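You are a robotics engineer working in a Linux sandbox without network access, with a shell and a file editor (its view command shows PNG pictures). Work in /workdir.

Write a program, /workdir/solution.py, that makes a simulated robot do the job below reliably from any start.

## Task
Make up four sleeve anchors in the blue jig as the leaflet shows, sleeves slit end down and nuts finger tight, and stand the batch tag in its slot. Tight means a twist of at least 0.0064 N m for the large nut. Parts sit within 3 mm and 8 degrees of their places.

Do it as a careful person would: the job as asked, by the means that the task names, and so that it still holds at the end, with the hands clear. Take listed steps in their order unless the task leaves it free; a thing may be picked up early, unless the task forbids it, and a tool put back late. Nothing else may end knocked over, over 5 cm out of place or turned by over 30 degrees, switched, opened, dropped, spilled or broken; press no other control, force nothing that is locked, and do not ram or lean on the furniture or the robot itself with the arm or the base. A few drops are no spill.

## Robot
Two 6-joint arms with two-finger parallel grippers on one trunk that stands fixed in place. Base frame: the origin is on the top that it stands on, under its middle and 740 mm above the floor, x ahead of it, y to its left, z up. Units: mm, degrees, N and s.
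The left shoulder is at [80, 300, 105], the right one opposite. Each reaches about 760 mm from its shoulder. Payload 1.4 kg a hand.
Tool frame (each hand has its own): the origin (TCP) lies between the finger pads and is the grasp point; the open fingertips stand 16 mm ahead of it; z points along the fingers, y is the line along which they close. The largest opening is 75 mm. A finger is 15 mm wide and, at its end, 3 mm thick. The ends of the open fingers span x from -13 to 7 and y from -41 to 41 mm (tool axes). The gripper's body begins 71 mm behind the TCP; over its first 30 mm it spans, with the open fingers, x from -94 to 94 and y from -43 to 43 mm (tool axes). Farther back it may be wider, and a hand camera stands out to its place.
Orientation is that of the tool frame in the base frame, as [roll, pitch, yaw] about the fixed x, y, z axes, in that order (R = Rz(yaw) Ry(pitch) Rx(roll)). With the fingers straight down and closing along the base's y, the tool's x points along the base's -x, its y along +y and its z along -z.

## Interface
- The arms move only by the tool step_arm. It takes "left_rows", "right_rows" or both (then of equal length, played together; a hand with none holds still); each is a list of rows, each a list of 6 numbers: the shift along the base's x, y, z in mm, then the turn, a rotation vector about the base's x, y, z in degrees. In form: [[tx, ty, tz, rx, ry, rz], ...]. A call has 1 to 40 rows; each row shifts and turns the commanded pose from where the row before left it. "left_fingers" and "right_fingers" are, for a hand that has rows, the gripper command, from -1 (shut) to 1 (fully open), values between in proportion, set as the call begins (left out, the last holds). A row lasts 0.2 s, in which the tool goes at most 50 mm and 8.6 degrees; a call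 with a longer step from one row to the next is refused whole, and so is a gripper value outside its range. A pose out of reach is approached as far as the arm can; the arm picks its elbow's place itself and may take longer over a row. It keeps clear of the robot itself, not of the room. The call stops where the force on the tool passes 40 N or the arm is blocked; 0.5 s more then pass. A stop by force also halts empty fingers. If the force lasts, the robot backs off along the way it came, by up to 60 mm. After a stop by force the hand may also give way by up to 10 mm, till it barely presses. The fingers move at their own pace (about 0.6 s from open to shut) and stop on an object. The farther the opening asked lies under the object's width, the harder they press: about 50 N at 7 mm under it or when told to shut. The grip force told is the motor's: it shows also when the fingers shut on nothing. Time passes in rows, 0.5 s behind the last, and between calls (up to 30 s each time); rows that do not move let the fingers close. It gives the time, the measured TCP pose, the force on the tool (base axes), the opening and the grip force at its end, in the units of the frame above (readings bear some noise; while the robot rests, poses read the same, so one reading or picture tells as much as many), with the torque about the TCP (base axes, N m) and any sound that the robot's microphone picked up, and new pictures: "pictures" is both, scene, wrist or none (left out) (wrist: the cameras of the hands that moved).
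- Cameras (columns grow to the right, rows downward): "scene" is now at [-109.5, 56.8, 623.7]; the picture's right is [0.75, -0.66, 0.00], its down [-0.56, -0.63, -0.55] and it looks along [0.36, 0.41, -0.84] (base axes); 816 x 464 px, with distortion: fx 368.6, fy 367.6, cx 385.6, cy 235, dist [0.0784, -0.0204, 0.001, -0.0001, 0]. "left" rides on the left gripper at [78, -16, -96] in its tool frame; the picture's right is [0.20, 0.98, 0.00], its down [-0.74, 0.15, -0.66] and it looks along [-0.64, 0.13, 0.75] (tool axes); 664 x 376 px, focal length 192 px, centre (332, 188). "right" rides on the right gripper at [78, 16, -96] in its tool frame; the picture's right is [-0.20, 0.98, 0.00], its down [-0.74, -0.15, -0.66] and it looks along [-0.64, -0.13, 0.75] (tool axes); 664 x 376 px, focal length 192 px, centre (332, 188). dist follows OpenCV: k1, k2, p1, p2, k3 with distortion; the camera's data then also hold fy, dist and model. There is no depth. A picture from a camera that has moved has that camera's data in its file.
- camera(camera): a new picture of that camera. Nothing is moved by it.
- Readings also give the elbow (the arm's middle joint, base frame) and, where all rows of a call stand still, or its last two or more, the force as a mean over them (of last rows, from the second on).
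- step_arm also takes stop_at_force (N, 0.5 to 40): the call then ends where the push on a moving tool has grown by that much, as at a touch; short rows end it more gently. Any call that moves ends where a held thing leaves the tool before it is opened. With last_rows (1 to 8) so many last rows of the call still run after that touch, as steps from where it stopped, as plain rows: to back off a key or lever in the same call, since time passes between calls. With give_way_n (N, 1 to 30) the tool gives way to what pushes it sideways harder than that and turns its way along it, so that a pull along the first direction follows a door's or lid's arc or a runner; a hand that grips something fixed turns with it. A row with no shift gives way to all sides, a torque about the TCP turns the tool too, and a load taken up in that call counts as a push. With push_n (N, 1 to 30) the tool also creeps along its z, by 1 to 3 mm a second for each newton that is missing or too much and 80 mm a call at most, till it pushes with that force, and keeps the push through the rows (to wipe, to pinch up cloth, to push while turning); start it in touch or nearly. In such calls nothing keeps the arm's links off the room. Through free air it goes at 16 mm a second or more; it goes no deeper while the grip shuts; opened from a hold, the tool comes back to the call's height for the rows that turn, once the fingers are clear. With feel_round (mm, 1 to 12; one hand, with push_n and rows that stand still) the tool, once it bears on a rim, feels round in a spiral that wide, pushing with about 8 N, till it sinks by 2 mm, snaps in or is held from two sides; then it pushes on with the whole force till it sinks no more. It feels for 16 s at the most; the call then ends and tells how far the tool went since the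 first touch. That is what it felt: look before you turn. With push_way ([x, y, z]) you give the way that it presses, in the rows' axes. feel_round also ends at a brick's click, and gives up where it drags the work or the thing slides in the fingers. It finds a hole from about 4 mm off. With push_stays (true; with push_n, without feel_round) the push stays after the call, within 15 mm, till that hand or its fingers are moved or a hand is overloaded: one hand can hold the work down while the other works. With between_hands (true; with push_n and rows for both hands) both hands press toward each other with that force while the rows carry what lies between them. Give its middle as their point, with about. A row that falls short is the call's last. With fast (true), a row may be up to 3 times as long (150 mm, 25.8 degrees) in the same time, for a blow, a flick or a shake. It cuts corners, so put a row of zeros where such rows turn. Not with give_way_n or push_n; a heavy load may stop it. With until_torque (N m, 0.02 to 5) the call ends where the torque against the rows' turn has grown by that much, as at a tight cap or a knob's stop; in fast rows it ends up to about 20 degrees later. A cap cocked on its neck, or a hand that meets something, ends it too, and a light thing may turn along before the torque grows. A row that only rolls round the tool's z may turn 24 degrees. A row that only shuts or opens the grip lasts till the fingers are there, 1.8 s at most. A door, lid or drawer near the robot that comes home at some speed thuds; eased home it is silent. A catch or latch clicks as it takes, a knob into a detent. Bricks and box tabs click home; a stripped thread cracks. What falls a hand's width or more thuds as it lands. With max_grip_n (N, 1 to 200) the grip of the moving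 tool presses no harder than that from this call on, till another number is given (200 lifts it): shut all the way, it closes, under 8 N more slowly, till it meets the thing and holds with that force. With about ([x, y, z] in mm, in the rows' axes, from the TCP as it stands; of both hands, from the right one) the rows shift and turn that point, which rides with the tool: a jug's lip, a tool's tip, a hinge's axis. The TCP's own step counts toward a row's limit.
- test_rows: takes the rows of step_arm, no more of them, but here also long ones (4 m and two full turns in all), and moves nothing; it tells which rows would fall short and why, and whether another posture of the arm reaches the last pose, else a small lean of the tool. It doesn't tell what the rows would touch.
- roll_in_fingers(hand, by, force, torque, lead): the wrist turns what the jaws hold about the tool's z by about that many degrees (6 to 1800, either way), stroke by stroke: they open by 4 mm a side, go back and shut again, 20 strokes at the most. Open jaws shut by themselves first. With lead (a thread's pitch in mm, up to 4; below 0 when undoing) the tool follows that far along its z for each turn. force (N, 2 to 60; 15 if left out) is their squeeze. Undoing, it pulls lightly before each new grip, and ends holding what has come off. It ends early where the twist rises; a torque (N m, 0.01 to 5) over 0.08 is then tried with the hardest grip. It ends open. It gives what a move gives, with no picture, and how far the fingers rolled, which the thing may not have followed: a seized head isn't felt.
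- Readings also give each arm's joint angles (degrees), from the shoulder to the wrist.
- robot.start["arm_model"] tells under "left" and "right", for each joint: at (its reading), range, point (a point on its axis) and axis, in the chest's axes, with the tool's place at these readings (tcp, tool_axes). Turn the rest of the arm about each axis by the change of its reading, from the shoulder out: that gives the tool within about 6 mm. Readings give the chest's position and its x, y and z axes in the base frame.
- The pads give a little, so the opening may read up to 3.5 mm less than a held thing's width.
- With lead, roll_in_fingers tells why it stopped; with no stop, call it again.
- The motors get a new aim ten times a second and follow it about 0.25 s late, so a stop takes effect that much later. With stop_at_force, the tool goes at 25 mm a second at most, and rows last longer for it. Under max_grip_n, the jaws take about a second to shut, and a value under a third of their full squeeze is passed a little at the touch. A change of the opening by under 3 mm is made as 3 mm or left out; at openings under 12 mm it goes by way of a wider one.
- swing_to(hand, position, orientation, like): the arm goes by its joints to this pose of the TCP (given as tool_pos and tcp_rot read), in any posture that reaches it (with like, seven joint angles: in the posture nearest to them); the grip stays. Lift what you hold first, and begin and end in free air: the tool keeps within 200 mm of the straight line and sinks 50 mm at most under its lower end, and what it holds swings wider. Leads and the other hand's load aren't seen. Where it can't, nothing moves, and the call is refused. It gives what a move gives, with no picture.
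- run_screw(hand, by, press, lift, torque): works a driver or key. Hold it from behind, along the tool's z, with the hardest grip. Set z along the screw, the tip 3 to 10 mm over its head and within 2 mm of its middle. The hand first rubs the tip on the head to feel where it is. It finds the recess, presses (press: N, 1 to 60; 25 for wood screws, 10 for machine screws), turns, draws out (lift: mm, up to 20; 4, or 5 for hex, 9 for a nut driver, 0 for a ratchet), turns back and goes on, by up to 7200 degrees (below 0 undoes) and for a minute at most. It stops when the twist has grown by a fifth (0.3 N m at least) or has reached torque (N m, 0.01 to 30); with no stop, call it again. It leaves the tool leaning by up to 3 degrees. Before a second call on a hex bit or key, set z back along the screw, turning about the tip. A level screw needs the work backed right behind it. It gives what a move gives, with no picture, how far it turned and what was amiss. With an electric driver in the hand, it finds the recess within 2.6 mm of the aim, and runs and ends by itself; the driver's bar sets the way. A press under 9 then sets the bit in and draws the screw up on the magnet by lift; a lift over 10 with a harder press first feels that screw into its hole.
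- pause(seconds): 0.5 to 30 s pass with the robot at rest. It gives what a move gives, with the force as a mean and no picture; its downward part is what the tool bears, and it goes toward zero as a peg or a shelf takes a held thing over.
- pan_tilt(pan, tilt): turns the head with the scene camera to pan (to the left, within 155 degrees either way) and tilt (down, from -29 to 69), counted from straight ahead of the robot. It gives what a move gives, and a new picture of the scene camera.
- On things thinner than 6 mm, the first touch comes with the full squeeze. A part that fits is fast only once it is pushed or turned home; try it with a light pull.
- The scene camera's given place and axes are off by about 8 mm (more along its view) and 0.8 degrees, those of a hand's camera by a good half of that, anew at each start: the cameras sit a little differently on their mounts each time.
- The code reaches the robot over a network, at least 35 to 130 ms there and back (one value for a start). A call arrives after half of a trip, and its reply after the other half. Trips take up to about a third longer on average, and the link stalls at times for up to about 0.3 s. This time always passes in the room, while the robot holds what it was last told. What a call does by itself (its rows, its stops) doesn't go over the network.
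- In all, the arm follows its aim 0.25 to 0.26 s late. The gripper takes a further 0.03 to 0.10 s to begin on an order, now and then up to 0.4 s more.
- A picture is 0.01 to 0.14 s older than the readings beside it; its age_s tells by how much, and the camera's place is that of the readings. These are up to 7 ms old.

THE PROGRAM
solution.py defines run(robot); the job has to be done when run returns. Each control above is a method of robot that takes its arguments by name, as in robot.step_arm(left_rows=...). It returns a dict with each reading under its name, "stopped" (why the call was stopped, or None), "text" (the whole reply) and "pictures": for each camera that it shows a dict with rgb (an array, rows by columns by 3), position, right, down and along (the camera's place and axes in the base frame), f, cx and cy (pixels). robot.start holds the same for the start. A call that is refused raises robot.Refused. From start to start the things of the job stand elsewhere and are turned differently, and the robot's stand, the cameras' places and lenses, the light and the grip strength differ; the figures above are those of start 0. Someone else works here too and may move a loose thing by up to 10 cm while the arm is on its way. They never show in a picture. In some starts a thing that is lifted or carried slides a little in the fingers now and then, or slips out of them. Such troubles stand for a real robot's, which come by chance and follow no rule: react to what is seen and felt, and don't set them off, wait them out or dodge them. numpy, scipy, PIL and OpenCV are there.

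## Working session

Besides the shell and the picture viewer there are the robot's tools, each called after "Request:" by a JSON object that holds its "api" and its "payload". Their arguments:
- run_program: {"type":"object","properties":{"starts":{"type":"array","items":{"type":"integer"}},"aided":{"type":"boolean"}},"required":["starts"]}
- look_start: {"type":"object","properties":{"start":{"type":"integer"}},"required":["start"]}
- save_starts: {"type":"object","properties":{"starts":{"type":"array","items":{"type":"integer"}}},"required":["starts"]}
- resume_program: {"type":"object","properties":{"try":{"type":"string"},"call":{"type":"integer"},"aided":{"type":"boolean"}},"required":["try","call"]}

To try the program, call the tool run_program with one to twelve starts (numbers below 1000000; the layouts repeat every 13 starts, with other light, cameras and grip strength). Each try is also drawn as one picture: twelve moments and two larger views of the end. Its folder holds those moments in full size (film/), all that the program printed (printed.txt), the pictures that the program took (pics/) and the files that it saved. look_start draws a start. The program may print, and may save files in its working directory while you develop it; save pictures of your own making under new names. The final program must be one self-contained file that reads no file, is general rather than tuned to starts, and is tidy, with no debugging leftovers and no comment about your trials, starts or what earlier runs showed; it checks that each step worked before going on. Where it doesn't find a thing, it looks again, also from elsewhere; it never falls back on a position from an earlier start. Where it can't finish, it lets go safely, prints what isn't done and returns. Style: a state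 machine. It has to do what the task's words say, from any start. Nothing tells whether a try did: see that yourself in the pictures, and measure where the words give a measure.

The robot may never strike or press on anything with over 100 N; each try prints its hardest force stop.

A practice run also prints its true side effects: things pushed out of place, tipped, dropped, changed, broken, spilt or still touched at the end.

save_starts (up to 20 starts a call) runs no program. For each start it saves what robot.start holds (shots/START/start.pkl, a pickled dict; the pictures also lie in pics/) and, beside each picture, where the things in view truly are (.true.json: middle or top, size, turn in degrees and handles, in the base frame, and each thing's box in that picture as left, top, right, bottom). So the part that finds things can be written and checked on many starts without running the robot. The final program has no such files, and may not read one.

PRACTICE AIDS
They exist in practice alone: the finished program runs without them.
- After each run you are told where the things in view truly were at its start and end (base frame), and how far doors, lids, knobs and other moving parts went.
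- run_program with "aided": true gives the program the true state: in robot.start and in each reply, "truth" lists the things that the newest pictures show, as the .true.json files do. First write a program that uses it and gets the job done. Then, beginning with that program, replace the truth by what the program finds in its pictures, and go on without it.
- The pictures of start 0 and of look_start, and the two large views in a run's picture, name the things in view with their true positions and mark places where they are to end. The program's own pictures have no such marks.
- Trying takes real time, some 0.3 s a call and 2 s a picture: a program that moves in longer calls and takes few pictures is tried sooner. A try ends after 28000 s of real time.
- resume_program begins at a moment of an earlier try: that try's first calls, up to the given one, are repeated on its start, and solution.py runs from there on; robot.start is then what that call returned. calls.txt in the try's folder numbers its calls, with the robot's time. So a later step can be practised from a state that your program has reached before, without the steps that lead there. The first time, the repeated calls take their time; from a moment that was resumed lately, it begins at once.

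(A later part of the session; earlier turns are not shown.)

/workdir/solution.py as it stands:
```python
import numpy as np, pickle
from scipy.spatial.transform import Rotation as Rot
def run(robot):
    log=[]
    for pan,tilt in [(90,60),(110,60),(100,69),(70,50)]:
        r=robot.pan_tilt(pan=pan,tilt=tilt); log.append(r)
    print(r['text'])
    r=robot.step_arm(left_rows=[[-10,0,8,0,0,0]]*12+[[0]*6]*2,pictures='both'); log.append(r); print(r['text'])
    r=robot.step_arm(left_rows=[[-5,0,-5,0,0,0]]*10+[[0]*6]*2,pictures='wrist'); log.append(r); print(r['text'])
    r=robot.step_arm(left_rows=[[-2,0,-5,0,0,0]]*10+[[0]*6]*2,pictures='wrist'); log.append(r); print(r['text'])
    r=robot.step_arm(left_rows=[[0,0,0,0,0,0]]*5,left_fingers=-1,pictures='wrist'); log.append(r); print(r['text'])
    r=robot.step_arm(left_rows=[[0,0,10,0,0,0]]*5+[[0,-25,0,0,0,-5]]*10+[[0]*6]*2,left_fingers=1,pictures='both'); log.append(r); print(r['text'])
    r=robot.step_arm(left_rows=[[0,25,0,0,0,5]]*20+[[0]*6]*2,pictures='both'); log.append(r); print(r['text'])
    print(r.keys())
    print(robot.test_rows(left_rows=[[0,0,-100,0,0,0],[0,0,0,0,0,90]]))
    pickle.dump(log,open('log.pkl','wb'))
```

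Request:
{"api": "run_program", "payload": {"starts": [0], "aided": true}}

```text
start 0: the program ran to its end; ended at 24 s after 11 calls; force stops 0; side effects: none; picture: runs/003_start0/film.png
truly, at the start (base frame, mm): long anchor bolt middle [305.0, 93.0, 58.0], turned 114.0 degrees; long slit sleeve middle [329.0, 38.0, 46.0], turned 124.0 degrees; large washer middle [297.0, 581.0, 24.0], turned 92.0 degrees; long anchor bolt middle [254.0, 70.0, 58.0], turned 114.0 degrees; long slit sleeve middle [278.0, 15.0, 46.0], turned 89.0 degrees; large washer middle [241.0, 578.0, 24.0], turned 92.0 degrees; long anchor bolt middle [203.0, 47.0, 58.0], turned 114.0 degrees; long slit sleeve middle [227.0, -8.0, 46.0], turned 149.0 degrees; large washer middle [185.0, 576.0, 24.0], turned 92.0 degrees; long anchor bolt middle [151.0, 24.0, 58.0], turned 114.0 degrees; long slit sleeve middle [176.0, -31.0, 46.0], turned 114.0 degrees; large washer middle [129.0, 574.0, 24.0], turned 92.0 degrees; batch tag middle [70.0, 599.0, 42.0], turned 92.0 degrees; large nut middle [295.0, 637.0, 19.0], turned 92.0 degrees; large nut middle [239.0, 634.0, 19.0], turned 105.0 degrees; large nut middle [183.0, 632.0, 19.0], turned 118.0 degrees
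truly, at the end (base frame, mm): long anchor bolt middle [304.0, 76.0, 58.0], turned 113.0 degrees; long slit sleeve middle [328.0, 21.0, 46.0], turned 123.0 degrees; large washer middle [297.0, 581.0, 24.0], turned 92.0 degrees; long anchor bolt middle [250.0, 47.0, 59.0], turned 119.0 degrees; large washer middle [241.0, 578.0, 24.0], turned 92.0 degrees; long anchor bolt middle [201.0, 32.0, 58.0], turned 113.0 degrees; large washer middle [185.0, 576.0, 24.0], turned 92.0 degrees; large washer middle [129.0, 574.0, 24.0], turned 92.0 degrees; batch tag middle [70.0, 599.0, 42.0], turned 92.0 degrees; large nut middle [295.0, 637.0, 19.0], turned 92.0 degrees; large nut middle [239.0, 634.0, 19.0], turned 105.0 degrees; large nut middle [183.0, 632.0, 19.0], turned 118.0 degrees; large nut middle [127.0, 630.0, 19.0], turned 131.0 degrees; nut and washer holder middle [190.0, 604.0, 14.0], turned 92.0 degrees; counter tray right front ear middle [307.0, -474.0, 2.0], turned to 0.0 degrees (shut 90.0, open 0.0); counter tray right outer wall middle [215.0, -470.0, 2.0], turned to 0.0 degrees (shut 90.0, open 0.0)
truly, parts that move: counter tray right front ear turns from 90 (shut) to 0 (open) degrees: 0 at the start, 0 to 0 on the way, 0 at the end; counter tray right outer wall turns from 90 (shut) to 0 (open) degrees: 0 at the start, 0 to 0 on the way, 0 at the end; counter tray front wall turns from 90 (shut) to 0 (open) degrees: 0 at the start, 0 to 0 on the way, 0 at the end
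, 'head pan, tilt', 'truth', 'pictures'])
{'stopped': None, 'text': 'every row is in reach', 'every row is in reach': '', 'truth': [{'name': 'long anchor bolt', 'centre': [304.0, 76.0, 58.0], 'size': [16.0, 16.0, 100.0], 'yaw': 113.0, 'tilt': 0, 'foot_top_z': [8.0, 108.0]}, {'name': 'long slit sleeve', 'centre': [328.0, 21.0, 46.0], 'size': [16.0, 16.0, 76.0], 'yaw': 123.0, 'tilt': 0, 'foot_top_z': [8.0, 84.0]}, {'name': 'large washer', 'centre': [297.0, 581.0, 24.0], 'size': [24.0, 24.0, 2.0], 'yaw': 92.0, 'tilt': 0, 'foot_top_z': [23.0, 26.0]}, {'name': 'long anchor bolt', 'centre': [250.0, 47.0, 59.0], 'size': [16.0, 16.0, 100.0], 'yaw': 119.0, 'tilt': 10, 'foot_top_z': [7.0, 110.0]}, {'name': 'large washer', 'centre': [241.0, 578.0, 24.0], 'size': [24.0, 24.0, 2.0], 'yaw': 92.0, 'tilt': 0, 'foot_top_z': [23.0, 26.0]}, {'name': 'long anchor bolt', 'centre': [201.0, 32.0, 58.0], 'size': [16.0, 16.0, 100.0], 'yaw': 113.0, 'tilt': 0, 'foot_top_z': [8.0, 108.0]}, {'name': 'large washer', 'centre': [185.0, 576.0, 24.0], 'size': [24.0, 24.0, 2.0], 'yaw': 92.0, 'tilt': 0, 'foot_top_z': [23.0, 26.0]}, {'name': 'large washer', 'centre': [129.0, 574.0, 24.0], 'size': [24.0, 24.0, 2.0], 'yaw': 92.0, 'tilt': 0, 'foot_top_z': [23.0, 26.0]}, {'name': 'batch tag', 'centre': [70.0, 599.0, 42.0], 'size': [50.0, 2.0, 56.0], 'yaw': 92.0, 'tilt': 0, 'foot_top_z': [14.0, 70.0]}, {'name': 'large nut', 'centre': [295.0, 637.0, 19.0], 'size': [19.0, 22.0, 10.0], 'yaw': 92.0, 'tilt': 0, 'foot_top_z': [14.0, 24.0]}, {'name': 'large nut', 'centre': [239.0, 634.0, 19.0], 'size': [19.0, 22.0, 10.0], 'yaw': 105.0, 'tilt': 0, 'foot_top_z': [14.0, 24.0]}, {'name': 'large nut', 'centre': [183.0, 632.0, 19.0], 'size': [19.0, 22.0, 10.0], 'yaw': 118.0, 'tilt': 0, 'foot_top_z': [14.0, 24.0]}, {'name': 'large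 nut', 'centre': [127.0, 630.0, 19.0], 'size': [19.0, 22.0, 10.0], 'yaw': 131.0, 'tilt': 0, 'foot_top_z': [14.0, 24.0]}, {'name': 'nut and washer holder', 'centre': [190.0, 604.0, 14.0], 'size': [112.0, 264.0, 28.0], 'yaw': 92.0, 'tilt': 0, 'foot_top_z': [0.0, 28.0]}, {'name': 'counter tray right front ear', 'centre': [307.0, -474.0, 2.0], 'handles': [[303.0, -451.0, 2.0]], 'moves': 'turns', 'axis': [1.0, 0.0, 0.0], 'pivot': [309.0, -503.0, 2.0], 'now': 0.0, 'shut_open': [90.0, 0.0]}, {'name': 'counter tray right outer wall', 'centre': [215.0, -470.0, 2.0], 'moves': 'turns', 'axis': [1.0, 0.0, 0.0], 'pivot': [215.0, -499.0, 2.0], 'now': 0.0, 'shut_open': [90.0, 0.0]}], 'pictures': {}}
```

```bash
cd /workdir; ls runs/003_start0 runs/003_start0/*/; cat runs/003_start0/printed.txt | cut -c1-300; cat runs/003_start0/calls.txt
```

```text
runs/003_start0:
calls.txt
film
film.png
log.pkl
pics
printed.txt
solution.py

runs/003_start0/film/:
00_0s.png
01_2s.png
02_3s.png
03_3s.png
04_4s.png
05_6s.png
06_7s.png
07_13s.png
08_19s.png
09_19s.png
10_24s.png
11_24s.png

runs/003_start0/pics/:
000_left.json
000_left.png
000_right.json
000_right.png
000_scene.json
000_scene.png
001_scene.json
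001_scene.png
002_scene.json
002_scene.png
003_scene.json
003_scene.png
004_scene.json
004_scene.png
005_left.json
005_left.png
005_scene.json
005_scene.png
006_left.json
006_left.png
007_left.json
007_left.png
009_left.json
009_left.png
010_left.json
010_left.png
010_scene.json
010_scene.png
011_left.json
011_left.png
011_scene.json
011_scene.png
time: 5.5
left_tool_pos: [397.9, 295.4, 127.9]
left_tcp_rot: [-179.5, -0.7, -180.0]
left_ft_force: [-0.2, -0.4, 0.1]
left_wrist_torque: [-0.02, -0.01, 0.0]
left_gripper_width: 75.0
left_finger_force: 0.0
left_joint angles: [0.5, 25.6, 0.0, 72.7, 82.5, 89.5, 0.5]
left_elbow: [193.9, 299.0, 343.0]
right_tool_pos: [396.2, -295.4, 125.9]
right_tcp_rot: [179.7, -1.0, -180.0]
right_ft_force: [0.1, 0.2, -0.7]
right_wrist_torque: [-0.04, -0.01, -0.01]
right_gripper_width: 75.0
right_finger_force: 0.1
right_joint angles: [0.6, 25.4, 0.0, 73.4, 82.2, 89.7, 0.6]
right_elbow: [193.0, -299.0, 344.0]
chest position: [0.2, 0.1, 105.0]
chest axes: [[1.0, 0.0, 0.0], [0.0, 1.0, 0.0], [0.0, 0.0, 1.0]]
head pan, tilt: [70.0, 50.0]
time: 7.3
left_tool_pos: [346.2, 295.9, 168.5]
left_tcp_rot: [-179.5, -0.7, -179.9]
left_ft_force: [3.3, 0.1, 1.5]
left_wrist_torque: [-0.01, -0.01, 0.01]
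left_gripper_width: 75.0
left_finger_force: 0.1
left_joint angles: [0.5, 14.4, 0.0, 78.5, 87.8, 89.5, 0.5]
left_elbow: [146.0, 299.1, 361.1]
left hand out of reach, approached as far as the arm can: row 6 (row 6: joint 4 at its end (1 is at the shoulder); short by 7.0 mm and 0.0 degrees)
right_tool_pos: [396.2, -295.4, 125.9]
right_tcp_rot: [179.7, -1.0, -180.0]
right_ft_force: [-0.1, 0.2, 0.2]
right_wrist_torque: [0.0, -0.01, -0.01]
right_gripper_width: 75.0
right_finger_force: 0.1
right_joint angles: [0.6, 25.4, 0.0, 73.4, 82.2, 89.7, 0.6]
right_elbow: [193.0, -299.0, 344.0]
left joints allow a turn about the tool's z of: [120.0, -120.0]
chest position: [0.2, 0.1, 105.0]
chest axes: [[1.0, 0.0, 0.0], [0.0, 1.0, 0.0], [0.0, 0.0, 1.0]]
head pan, tilt: [70.0, 50.0]
time: 10.3
left_tool_pos: [292.7, 295.0, 118.3]
left_tcp_rot: [-179.5, -1.2, 179.9]
left_ft_force: [2.7, 0.7, 1.4]
left_mean force: [3.65, 0.38, 1.72]
left_wrist_torque: [0.01, 0.05, -0.04]
left_gripper_width: 75.0
left_finger_force: 0.1
left_joint angles: [0.7, 2.1, 0.0, 104.2, 74.9, 89.5, 0.7]
left_elbow: [90.1, 300.1, 369.0]
right_tool_pos: [396.2, -295.4, 125.9]
right_tcp_rot: [179.7, -1.0, -180.0]
right_ft_force: [0.1, -0.7, 0.3]
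right_mean force: [0.12, -0.06, 0.28]
right_wrist_torque: [0.0, 0.01, 0.0]
right_gripper_width: 75.0
right_finger_force: 0.0
right_joint angles: [0.6, 25.4, 0.0, 73.4, 82.2, 89.7, 0.6]
right_elbow: [193.0, -299.0, 344.0]
left joints allow a turn about the tool's z of: [120.0, -120.0]
chest position: [0.2, 0.1, 105.0]
chest axes: [[1.0, 0.0, 0.0], [0.0, 1.0, 0.0], [0.0, 0.0, 1.0]]
head pan, tilt: [70.0, 50.0]
time: 13.2
left_tool_pos: [272.4, 295.5, 69.9]
left_tcp_rot: [-179.5, -1.1, -179.9]
left_ft_force: [2.2, -0.8, -0.5]
left_mean force: [2.45, 0.18, 0.52]
left_wrist_torque: [0.02, 0.04, 0.0]
left_gripper_width: 75.0
left_finger_force: 0.1
left_joint angles: [0.7, -0.8, 0.0, 118.3, 63.6, 89.5, 0.8]
left_elbow: [75.9, 300.1, 369.1]
right_tool_pos: [396.2, -295.4, 125.9]
right_tcp_rot: [179.7, -1.0, -180.0]
right_ft_force: [1.0, 0.6, -0.2]
right_mean force: [0.31, 0.03, 0.4]
right_wrist_torque: [0.01, -0.01, -0.02]
right_gripper_width: 75.0
right_finger_force: 0.1
right_joint angles: [0.6, 25.4, 0.0, 73.4, 82.2, 89.7, 0.6]
right_elbow: [193.0, -299.0, 344.0]
left joints allow a turn about the tool's z of: [120.0, -120.0]
chest position: [0.2, 0.1, 105.0]
chest axes: [[1.0, 0.0, 0.0], [0.0, 1.0, 0.0], [0.0, 0.0, 1.0]]
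head pan, tilt: [70.0, 50.0]
time: 15.2
left_tool_pos: [272.3, 295.8, 69.6]
left_tcp_rot: [-179.5, -0.7, -179.9]
left_ft_force: [2.5, -0.1, 0.5]
left_mean force: [2.52, 0.02, 0.48]
left_wrist_torque: [0.0, 0.0, 0.02]
left_gripper_width: 0.0
left_finger_force: 31.9
left_joint angles: [0.7, -1.2, 0.0, 118.7, 63.3, 89.5, 0.8]
left_elbow: [74.9, 300.0, 368.8]
right_tool_pos: [396.2, -295.4, 125.9]
right_tcp_rot: [179.7, -1.0, -180.0]
right_ft_force: [-0.5, 0.7, 0.2]
right_mean force: [0.11, 0.04, -0.09]
right_wrist_torque: [0.02, -0.01, -0.01]
right_gripper_width: 75.0
right_finger_force: 0.1
right_joint angles: [0.5, 25.4, 0.0, 73.4, 82.2, 89.7, 0.6]
right_elbow: [193.0, -299.0, 344.0]
left joints allow a turn about the tool's z of: [120.0, -120.0]
chest position: [0.2, 0.1, 105.0]
chest axes: [[1.0, 0.0, 0.0], [0.0, 1.0, 0.0], [0.0, 0.0, 1.0]]
head pan, tilt: [70.0, 50.0]
time: 19.2
left_tool_pos: [270.7, 64.5, 123.3]
left_tcp_rot: [178.2, -3.5, 130.1]
left_ft_force: [-2.3, 6.3, -1.7]
left_mean force: [-2.65, 6.89, -1.93]
left_wrist_torque: [0.02, -0.05, -0.07]
left_gripper_width: 74.8
left_finger_force: 0.1
left_joint angles: [49.2, 22.8, 0.0, 78.3, 82.4, 91.8, -0.6]
left_elbow: [140.1, 207.0, 348.0]
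right_tool_pos: [396.2, -295.4, 125.9]
right_tcp_rot: [179.7, -1.0, -180.0]
right_ft_force: [0.8, -0.4, -0.3]
right_mean force: [-0.19, -0.28, 0.06]
right_wrist_torque: [-0.01, -0.02, 0.0]
right_gripper_width: 75.0
right_finger_force: 0.1
right_joint angles: [0.5, 25.4, 0.0, 73.4, 82.2, 89.7, 0.6]
right_elbow: [193.0, -299.0, 344.0]
left joints allow a turn about the tool's z of: [120.0, -120.0]
chest position: [0.2, 0.1, 105.0]
chest axes: [[1.0, 0.0, 0.0], [0.0, 1.0, 0.0], [0.0, 0.0, 1.0]]
head pan, tilt: [70.0, 50.0]
time: 24.2
left_tool_pos: [272.3, 545.1, 121.4]
left_tcp_rot: [-179.8, 0.0, -130.4]
left_ft_force: [-2.1, -3.0, -1.8]
left_mean force: [-3.24, -3.44, -1.92]
left_wrist_torque: [0.07, -0.01, -0.02]
left_gripper_width: 75.0
left_finger_force: 0.0
left_joint angles: [-49.3, 21.4, 0.0, 80.0, 78.7, 89.8, 0.4]
left_elbow: [136.0, 388.1, 351.1]
right_tool_pos: [396.2, -295.3, 125.9]
right_tcp_rot: [179.7, -1.0, -180.0]
right_ft_force: [0.5, -0.4, -0.4]
right_mean force: [0.01, -0.33, -0.45]
right_wrist_torque: [0.02, -0.01, -0.03]
right_gripper_width: 75.0
right_finger_force: 0.0
right_joint angles: [0.6, 25.4, 0.0, 73.4, 82.2, 89.7, 0.6]
right_elbow: [193.0, -299.0, 344.0]
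left joints allow a turn about the tool's z of: [120.0, -120.0]
chest position: [0.2, 0.1, 105.0]
chest axes: [[1.0, 0.0, 0.0], [0.0, 1.0, 0.0], [0.0, 0.0, 1.0]]
head pan, tilt: [70.0, 50.0]
dict_keys(['stopped', 'text', 'time', 'left_tool_pos', 'left_tcp_rot', 'left_ft_force', 'left_mean force', 'left_wrist_torque', 'left_gripper_width', 'left_finger_force', 'left_joint angles', 'left_elbow', 'right_tool_pos', 'right_tcp_rot', 'right_ft_force', 'right_mean force', 'right_wrist_torque',
{'stopped': None, 'text': 'every row is in reach', 'every row is in reach': '', 'truth': [{'name': 'long anchor bolt', 'centre': [304.0, 76.0, 58.0], 'size': [16.0, 16.0, 100.0], 'yaw': 113.0, 'tilt': 0, 'foot_top_z': [8.0, 108.0]}, {'name': 'long slit sleeve', 'centre': [328.0, 21.0, 46.0], 'size':
1 1.5 s pan_tilt
2 2.8 s pan_tilt
3 4.0 s pan_tilt
4 5.5 s pan_tilt
5 7.3 s step_arm
6 10.3 s step_arm
7 13.2 s step_arm
8 15.2 s step_arm
9 19.2 s step_arm
10 24.2 s step_arm
11 24.2 s test_rows
```

View /workdir/runs/003_start0/film.png

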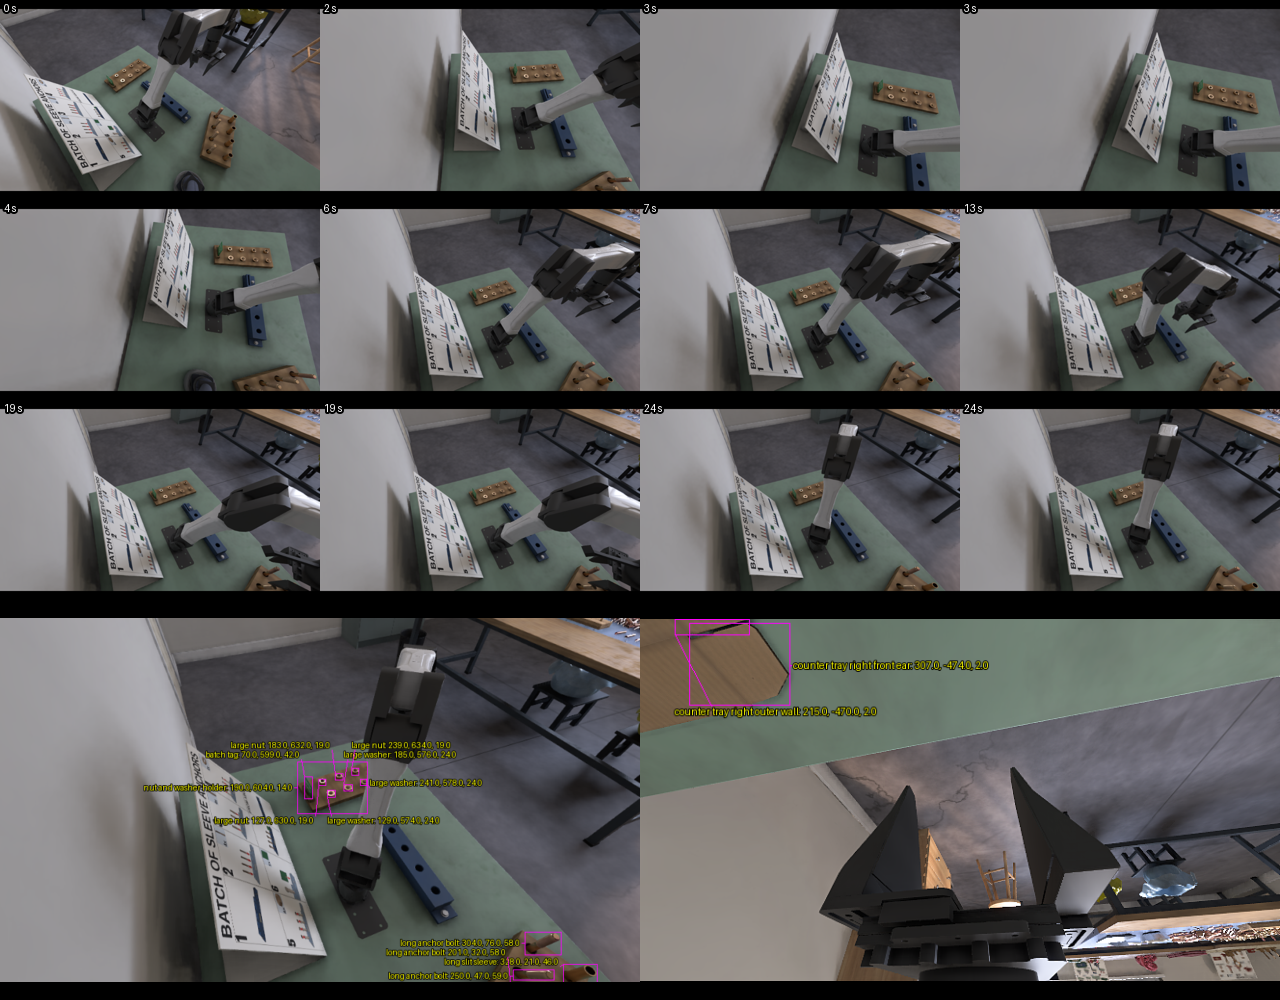

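```bash
cd /workdir; python3 -c "
import cv2,numpy as np
d='runs/003_start0/pics/'
a=[cv2.imread(d+f) for f in ['005_left.png','006_left.png','007_left.png','009_left.png','010_left.png','011_left.png']]
cv2.imwrite('tmp/a.png',np.vstack([np.hstack(a[j*2:j*2+2]) for j in range(3)]))
im=cv2.imread('shots/0/pics/000_scene.png')
src=np.float32([[211,420],[62,165],[234,217],[361,373]])
W,H=1400,900
M=cv2.getPerspectiveTransform(src,np.float32([[0,0],[W,0],[W,H],[0,H]]))
cv2.imwrite('tmp/leaf.png',cv2.warpPerspective(im,M,(W,H),flags=cv2.INTER_CUBIC))
"
```

```text
(no output)
```

View /workdir/tmp/a.png

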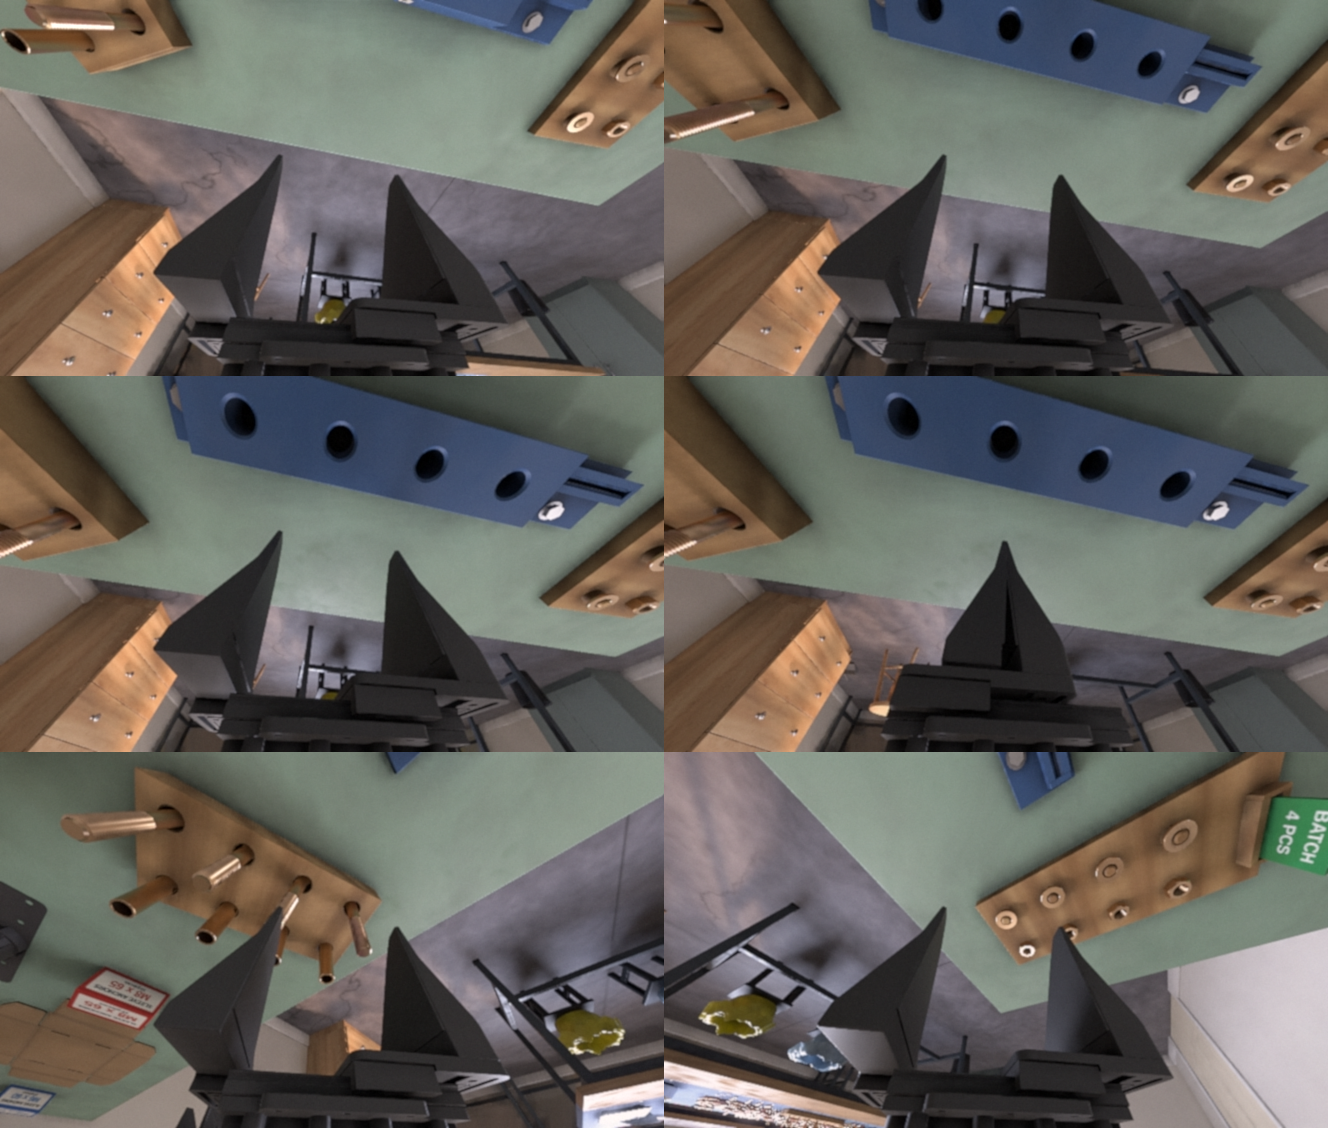

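View /workdir/tmp/leaf.png

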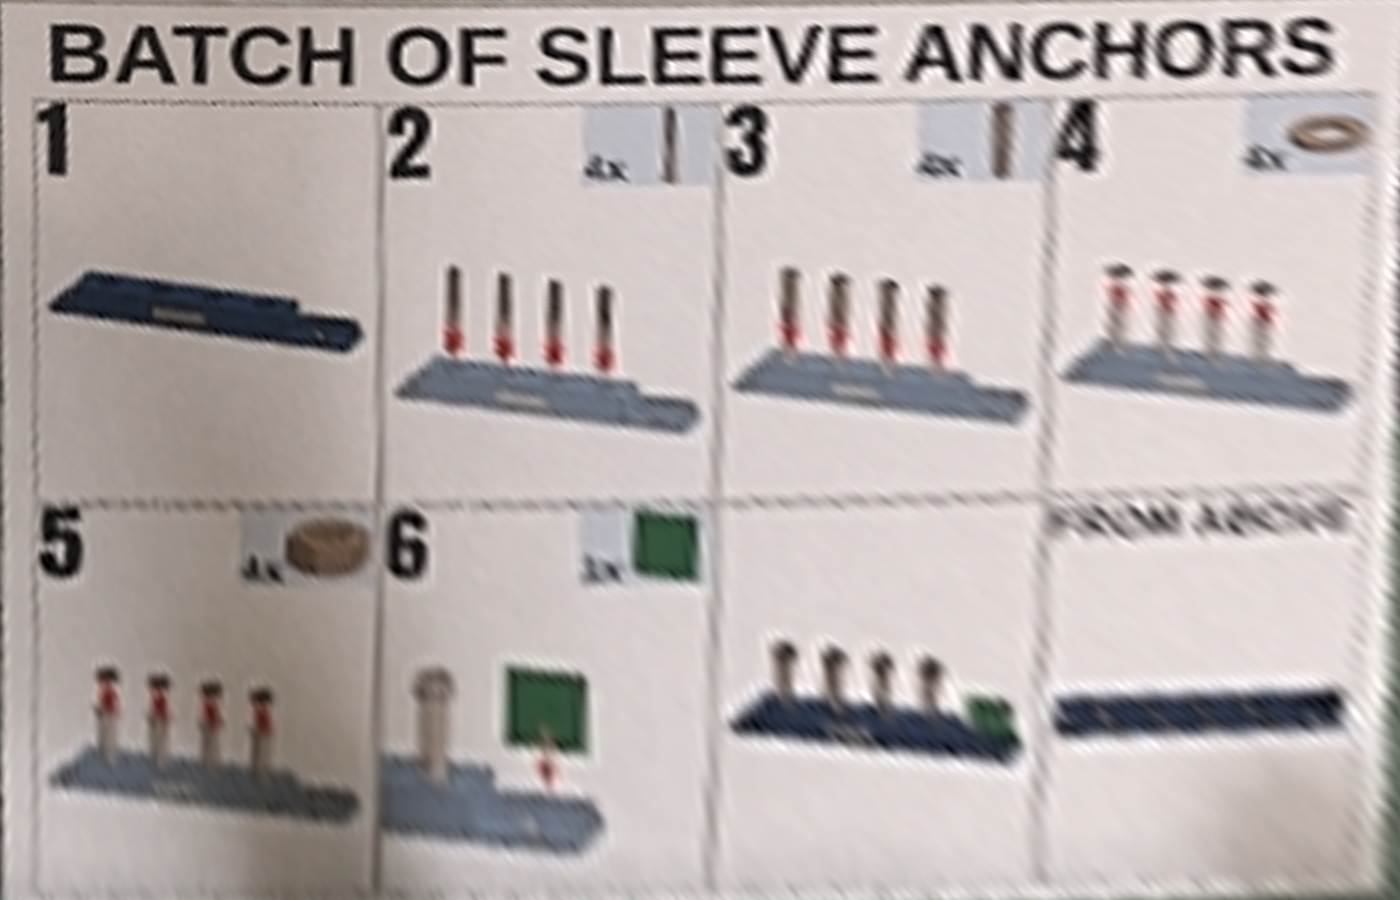

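```bash
cd /workdir; cat > kin.py <<'EOF'
import numpy as np, pickle
from scipy.spatial.transform import Rotation as Rot
from scipy.optimize import least_squares
S=pickle.load(open('/workdir/shots/0/start.pkl','rb'))
M=S['arm_model']['left']
IDX=[0,1,3,4,5,6]
def fk(q,M=M):
    R=np.array(M['tool_axes']).T; p=np.array(M['tcp'],float)
    for i in IDX[::-1]:
        ax=np.array(M['axis'][i]); ax=ax/np.linalg.norm(ax); c=np.array(M['point'][i])
        Q=Rot.from_rotvec(ax*np.radians(q[i]-M['at'][i])).as_matrix()
        p=c+Q@(p-c); R=Q@R
    return p+[0,0,105],R
def ik(p,R,q0=None):
    q0=np.array(M['at'] if q0 is None else q0,float)
    def f(x):
        q=q0.copy(); q[IDX]=x
        a,B=fk(q)
        return np.r_[a-p,Rot.from_matrix(B@R.T).as_rotvec()*200]
    s=least_squares(f,q0[IDX]); q=q0.copy(); q[IDX]=s.x
    return q,np.abs(s.fun).max()
DOWN=np.diag([-1.,1,-1])
if __name__=='__main__':
    np.set_printoptions(precision=1,suppress=True)
    for r in [100,130,150,180,220,260,300,350,400,450,500]:
        out=[]
        for tilt in [0,10,20,30]:
            R=Rot.from_euler('y',-tilt,degrees=True).as_matrix()@DOWN
            best=None
            for z in range(0,400,5):
                q,e=ik(np.array([60+r,300,z]),R)
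                if e<0.5 and all(M['range'][i][0]<=q[i]<=M['range'][i][1] for i in IDX): best=z
            out.append(best)
        q,e=ik(np.array([60+r,300,100]),DOWN)
        print(r,out,q)
EOF
python3 kin.py
python3 -c "
import cv2,numpy as np
a=[cv2.imread(f'shots/{i}/pics/000_left.png')[130:376,130:530] for i in range(12)]
cv2.imwrite('tmp/a.png',np.vstack([np.hstack(a[j*4:j*4+4]) for j in range(3)]))
"
```

```text
100 [145, 165, 190, 225] [ -0.  -29.    0.  131.8  77.3  90.   -0. ]
130 [160, 185, 215, 250] [ -0.  -21.8   0.  127.8  74.   90.   -0. ]
150 [165, 195, 225, 265] [ -0.  -17.1   0.  124.7  72.4  90.   -0. ]
180 [175, 205, 240, 280] [ -0.  -10.3   0.  119.6  70.7  90.   -0. ]
220 [180, 215, 255, 295] [ -0.   -1.4   0.  111.7  69.7  90.   -0. ]
260 [175, 215, 260, 305] [ -0.    7.2   0.  102.6  70.2  90.   -0. ]
300 [165, 210, 255, 305] [-0.  15.9  0.  92.1 72.  90.  -0. ]
350 [145, 195, 250, 300] [-0.  27.5  0.  76.1 76.5 90.  -0. ]
400 [110, 170, 225, 280] [-0.  41.4  0.  53.9 84.7 90.  -0. ]
450 [50, 125, 190, 250] [ -0.   63.1   0.   13.8 101.3  90.   -0. ]
500 [None, 45, 135, 205] [-0.  63.9  0.  13.8 93.9 90.  -0. ]
```

View /workdir/tmp/a.png

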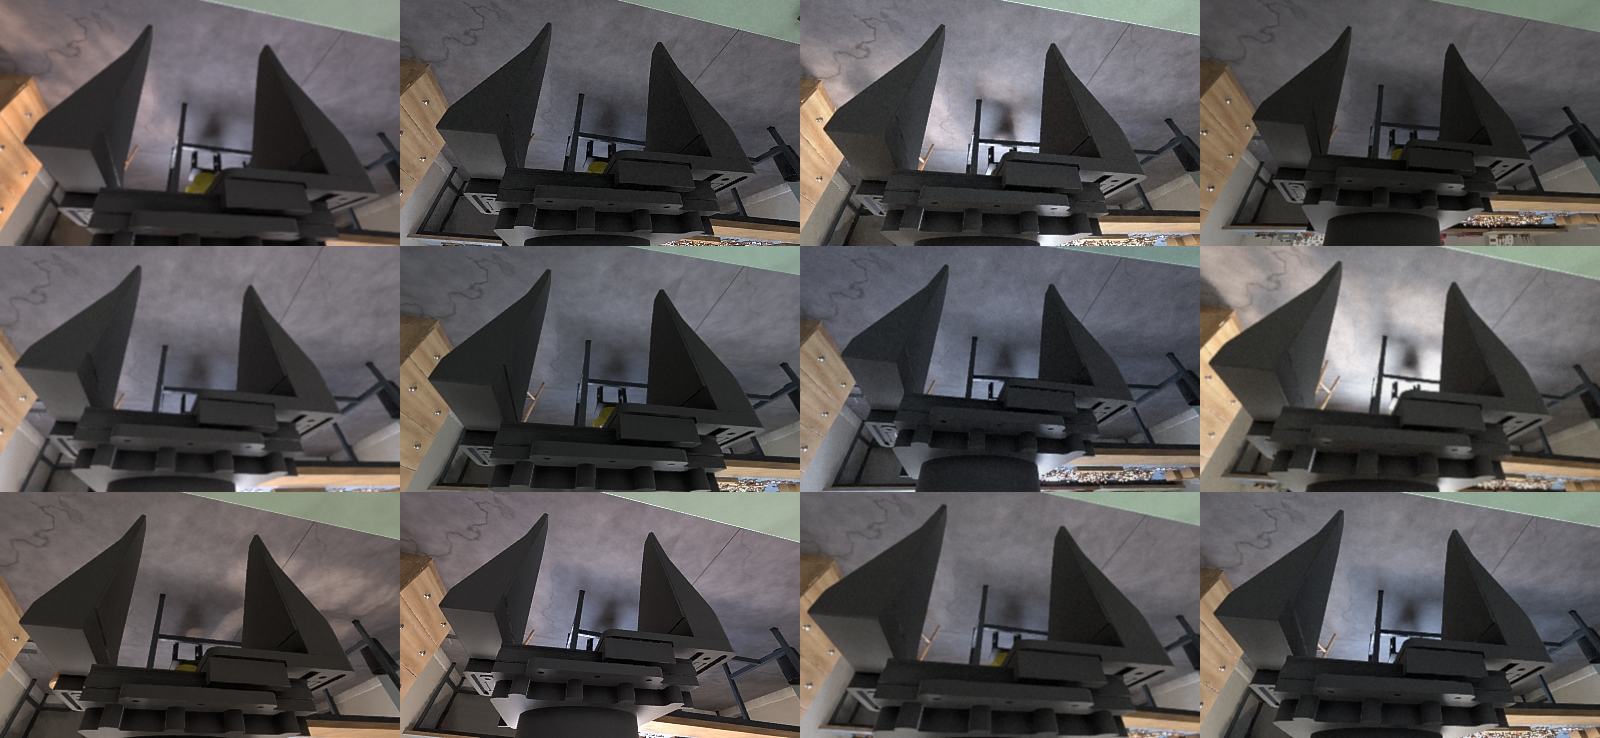

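```bash
cd /workdir; mkdir -p dev; cat > dev/base0.py <<'EOF'
import numpy as np, pickle, time, cv2
from scipy.spatial.transform import Rotation as Rot
np.set_printoptions(precision=1,suppress=True,linewidth=200)
DOWN=np.diag([-1.,1,-1]); BASE=np.array([60.,300.])
def Rz(a): return Rot.from_euler('z',a,degrees=True).as_matrix()
def Ry(a): return Rot.from_euler('y',a,degrees=True).as_matrix()
def bearing(p): return np.degrees(np.arctan2(p[1]-BASE[1],p[0]-BASE[0]))
def ori(p,tilt=0,roll=0):
    return Rz(bearing(p))@Ry(-tilt)@Rz(roll)@DOWN
def polar(r,a,z): return np.array([60+r*np.cos(np.radians(a)),300+r*np.sin(np.radians(a)),z])
class Arm:
    def __init__(s,robot):
        s.robot=robot; s.log=[]; s.take(robot.start,'start'); s.cp,s.cR=s.p.copy(),s.R.copy()
    def take(s,r,tag=''):
        s.r=r; s.p=np.array(r['left_tool_pos']); s.R=Rot.from_euler('xyz',r['left_tcp_rot'],degrees=True).as_matrix()
        d=dict(r); d['tag']=tag; d['cmd']=(getattr(s,'cp',s.p).copy(),getattr(s,'cR',s.R).copy()); s.log.append(d)
        return r
    def go(s,p,R,tag='',step=25,turn=6,settle=2,**kw):
        p=np.array(p,float)
        a0,a1=bearing(s.cp),bearing(p); r0,r1=np.linalg.norm(s.cp[:2]-BASE),np.linalg.norm(p[:2]-BASE)
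        L0=Rz(-a0)@s.cR; L1=Rz(-a1)@R; w=Rot.from_matrix(L1@L0.T).as_rotvec()
        d=np.linalg.norm([r1-r0,p[2]-s.cp[2],np.radians(a1-a0)*max(r0,r1)])
        n=int(max(1,np.ceil(d/step),np.ceil((abs(a1-a0)+np.degrees(np.linalg.norm(w)))/turn)))
        rows=[]; pp,RR=s.cp,s.cR
        for i in range(1,n+1):
            t=i/n; a=a0+(a1-a0)*t
            q=polar(r0+(r1-r0)*t,a,s.cp[2]+(p[2]-s.cp[2])*t); Q=Rz(a)@Rot.from_rotvec(w*t).as_matrix()@L0
            rows.append([float(v) for v in np.r_[q-pp,np.degrees(Rot.from_matrix(Q@RR.T).as_rotvec())]]); pp,RR=q,Q
        rows+=[[0]*6]*settle
        s.cp,s.cR=p,R
        while len(rows)>40:
            s.robot.step_arm(left_rows=rows[:40]); rows=rows[40:]
        r=s.take(s.robot.step_arm(left_rows=rows,**kw),tag)
        e=np.degrees(Rot.from_matrix(s.R@R.T).as_rotvec())
        print(f"{tag:12s} t={r['time']:.1f} cmd {p} err {s.p-p} rot {e} q {np.array(r['left_joint angles'])[[0,1,3,4,5,6]]} F {np.array(r['left_ft_force'])} w {r['left_gripper_width']} {r['stopped'] or ''}", [l for l in r['text'].split('\n') if 'reach' in l])
        return r
    def save(s): pickle.dump(s.log,open('log.pkl','wb'))
EOF
cat > dev/e1.py <<'EOF'
def run(robot):
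    A=Arm(robot); T0=time.time()
    try:
        W=dict(pictures='wrist')
        A.go(polar(260,0,160),ori(polar(260,0,160)),'up')
        # jig
        for r,a,z,tilt,roll in [(180,0,160,0,0),(150,0,110,0,0),(150,0,70,0,0),(200,0,70,0,0),(160,-30,70,0,0),(160,30,70,0,0),(200,45,70,0,-45),(200,50,70,0,40),(190,20,80,0,100),(190,-10,80,0,-100),(130,0,70,20,0),(180,0,200,20,0)]:
            p=polar(r,a,z); A.go(p,ori(p,tilt,roll),'jig',**W)
        # bolt holder
        for r,a,z,tilt,roll in [(260,-55,200,20,0),(300,-55,160,0,0),(260,-70,160,0,0),(300,-40,160,0,0),(330,-55,155,0,90),(330,-55,155,0,-90),(220,-55,160,10,0)]:
            p=polar(r,a,z); A.go(p,ori(p,tilt,roll),'bh',**W)
        A.go(polar(190,-45,160),ori(polar(190,-45,160),10),'x')
        A.go(polar(190,-45,70),ori(polar(190,-45,70),10),'bh',**W)
        A.go(polar(190,-45,160),ori(polar(190,-45,160),10),'x')
        for r,a,z,tilt,roll in [(300,65,160,0,0),(300,65,100,0,0),(300,55,60,0,0),(290,68,60,0,0),(340,60,60,0,0),(300,80,110,0,0),(300,88,110,0,60),(300,70,110,0,-80)]:
            p=polar(r,a,z); A.go(p,ori(p,tilt,roll),'nh',**W)
    finally:
        A.save(); print(time.time()-T0)
EOF
cat dev/base0.py dev/e1.py > solution.py
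```

```text
(no output)
```

Request:
{"api": "run_program", "payload": {"starts": [1], "aided": true}}

```text
start 1: the program ran to its end; ended at 71 s after 31 calls; force stops 0; side effects: none; picture: runs/004_start1/film.png
truly, at the start (base frame, mm): long anchor bolt middle [330.0, 58.0, 58.0], turned 115.0 degrees; long slit sleeve middle [355.0, 3.0, 46.0], turned 125.0 degrees; large washer middle [356.0, 565.0, 24.0], turned 93.0 degrees; long anchor bolt middle [280.0, 34.0, 58.0], turned 115.0 degrees; long slit sleeve middle [305.0, -20.0, 46.0], turned 90.0 degrees; large washer middle [300.0, 562.0, 24.0], turned 93.0 degrees; long anchor bolt middle [229.0, 11.0, 58.0], turned 115.0 degrees; long slit sleeve middle [254.0, -44.0, 46.0], turned 150.0 degrees; large washer middle [244.0, 560.0, 24.0], turned 93.0 degrees; long anchor bolt middle [178.0, -12.0, 58.0], turned 115.0 degrees; long slit sleeve middle [203.0, -67.0, 46.0], turned 115.0 degrees; large washer middle [188.0, 557.0, 24.0], turned 93.0 degrees; batch tag middle [129.0, 582.0, 42.0], turned 93.0 degrees; large nut middle [353.0, 621.0, 19.0], turned 93.0 degrees; large nut middle [297.0, 618.0, 19.0], turned 106.0 degrees; large nut middle [241.0, 615.0, 19.0], turned 119.0 degrees
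truly, at the end (base frame, mm): long anchor bolt middle [330.0, 58.0, 58.0], turned 115.0 degrees; long slit sleeve middle [355.0, 3.0, 46.0], turned 125.0 degrees; large washer middle [356.0, 564.0, 24.0], turned 93.0 degrees; long anchor bolt middle [280.0, 34.0, 58.0], turned 115.0 degrees; long slit sleeve middle [305.0, -20.0, 46.0], turned 90.0 degrees; large washer middle [300.0, 561.0, 24.0], turned 93.0 degrees; long anchor bolt middle [229.0, 11.0, 58.0], turned 115.0 degrees; long slit sleeve middle [254.0, -44.0, 46.0], turned 150.0 degrees; large washer middle [244.0, 559.0, 24.0], turned 93.0 degrees; long anchor bolt middle [178.0, -12.0, 58.0], turned 115.0 degrees; long slit sleeve middle [203.0, -67.0, 46.0], turned 115.0 degrees; batch tag middle [129.0, 581.0, 42.0], turned 93.0 degrees; large nut middle [353.0, 620.0, 19.0], turned 93.0 degrees; large nut middle [297.0, 617.0, 19.0], turned 106.0 degrees; large nut middle [241.0, 615.0, 19.0], turned 119.0 degrees; large nut middle [185.0, 612.0, 19.0], turned 132.0 degrees
] err [ 27.  294.2 -64.7] rot [  0.7  -0.4 100.9] q [  1.9  -4.4 116.8  67.8  90.6 -42.2] F [1.6 1.  0.4] w 75.0  []
bh           t=45.7 cmd [186.2 119.8 160. ] err [ 26.2 295.2 -64.5] rot [-9.  14.5 98.1] q [-44.8  -6.1 117.9  70.2  80.9  -0.4] F [ 0.6 -0.8 -0.5] w 75.0  []
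x            t=47.1 cmd [194.4 165.6 160. ] err [ 23.9 291.  -65.4] rot [-11.3  13.4  98.1] q [-52.    1.1 111.4  69.7  80.9   2.5] F [-1.2 -3.1 -1.3] w 75.0  []
bh           t=48.9 cmd [194.4 165.6  70. ] err [ 24.8 294.2 -28.9] rot [-11.2  12.4  99.1] q [-52.2   3.9 120.9  56.5  81.1   3.1] F [-0.7  0.6 28.7] w 74.5  []
x            t=50.8 cmd [194.4 165.6 160. ] err [ 24.7 293.1 -68.6] rot [-11.3  13.9  98.9] q [-52.1   2.  111.4  69.3  81.    3. ] F [ 0.8 -0.3 -1.1] w 75.0  []
nh           t=54.4 cmd [186.8 571.9 160. ] err [139.9 103.8 -62.8] rot [-1.2 -4.6 54. ] q [-60.6  50.6  38.6  87.7  86.6  58.6] F [2.6 2.6 1.4] w 75.0  ['left hand out of reach, approached as far as the arm can: row 15 (row 15: joint 4 at its end (1 is at the shoulder); short by 22.0 mm and 5.0 degrees)']
nh           t=56.0 cmd [186.8 571.9 100. ] err [138.3 102.4 -70.7] rot [-2.  -3.5 54.1] q [-60.6  49.2  56.8  72.2  86.5  58.6] F [2.  4.3 1.1] w 75.0  []
nh           t=57.6 cmd [232.1 545.7  60. ] err [123.3 116.8 -40.2] rot [ 0.9 -4.2 55.6] q [-55.7  50.1  56.8  69.1  88.9  55. ] F [-2.8  2.8  9.8] w 75.0  []
nh           t=59.3 cmd [168.6 568.9  60. ] err [171.  104.7 -36.3] rot [ -3.2 -11.5  53.7] q [-61.   43.9  68.5  60.   81.3  61.5] F [ 4.7 -1.4  5.4] w 74.6  []
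nh           t=60.9 cmd [230.  594.4  60. ] err [119.2  77.2 -42.6] rot [-6.3  1.5 55.4] q [-58.2  65.5  29.7  89.   85.5  57.1] F [-5.2 -7.   5.9] w 75.0  []
nh           t=63.1 cmd [112.1 595.4 110. ] err [139.7 102.9 -70.7] rot [-1.1 -4.  53.9] q [-70.6  42.7  66.   69.2  86.6  63.3] F [1.4 3.7 0.6] w 75.0  []
nh           t=66.0 cmd [ 70.5 599.8 110. ] err [145.6 102.8 -69.6] rot [ 2.7 -2.2 43.4] q [-74.   29.4  87.2  60.   90.  117.4] F [ 1.9  2.3 -0.3] w 75.0  ['left hand out of reach, approached as far as the arm can: row 11 (row 11: joint 6 at its end (1 is at the shoulder); short by 2.0 mm and 5.0 degrees)']
nh           t=71.0 cmd [162.6 581.9 110. ] err [121.5 110.8 -65.4] rot [-4.  -1.3 79.6] q [-62.4  60.2  32.7  87.4  86.1   7.2] F [-2.5 -1.  -0.1] w 75.0  ['left hand out of reach, approached as far as the arm can: row 22 (row 22: joint 4 at its end (1 is at the shoulder); short by 4.0 mm and 6.0 degrees)']
46.43963313102722
```

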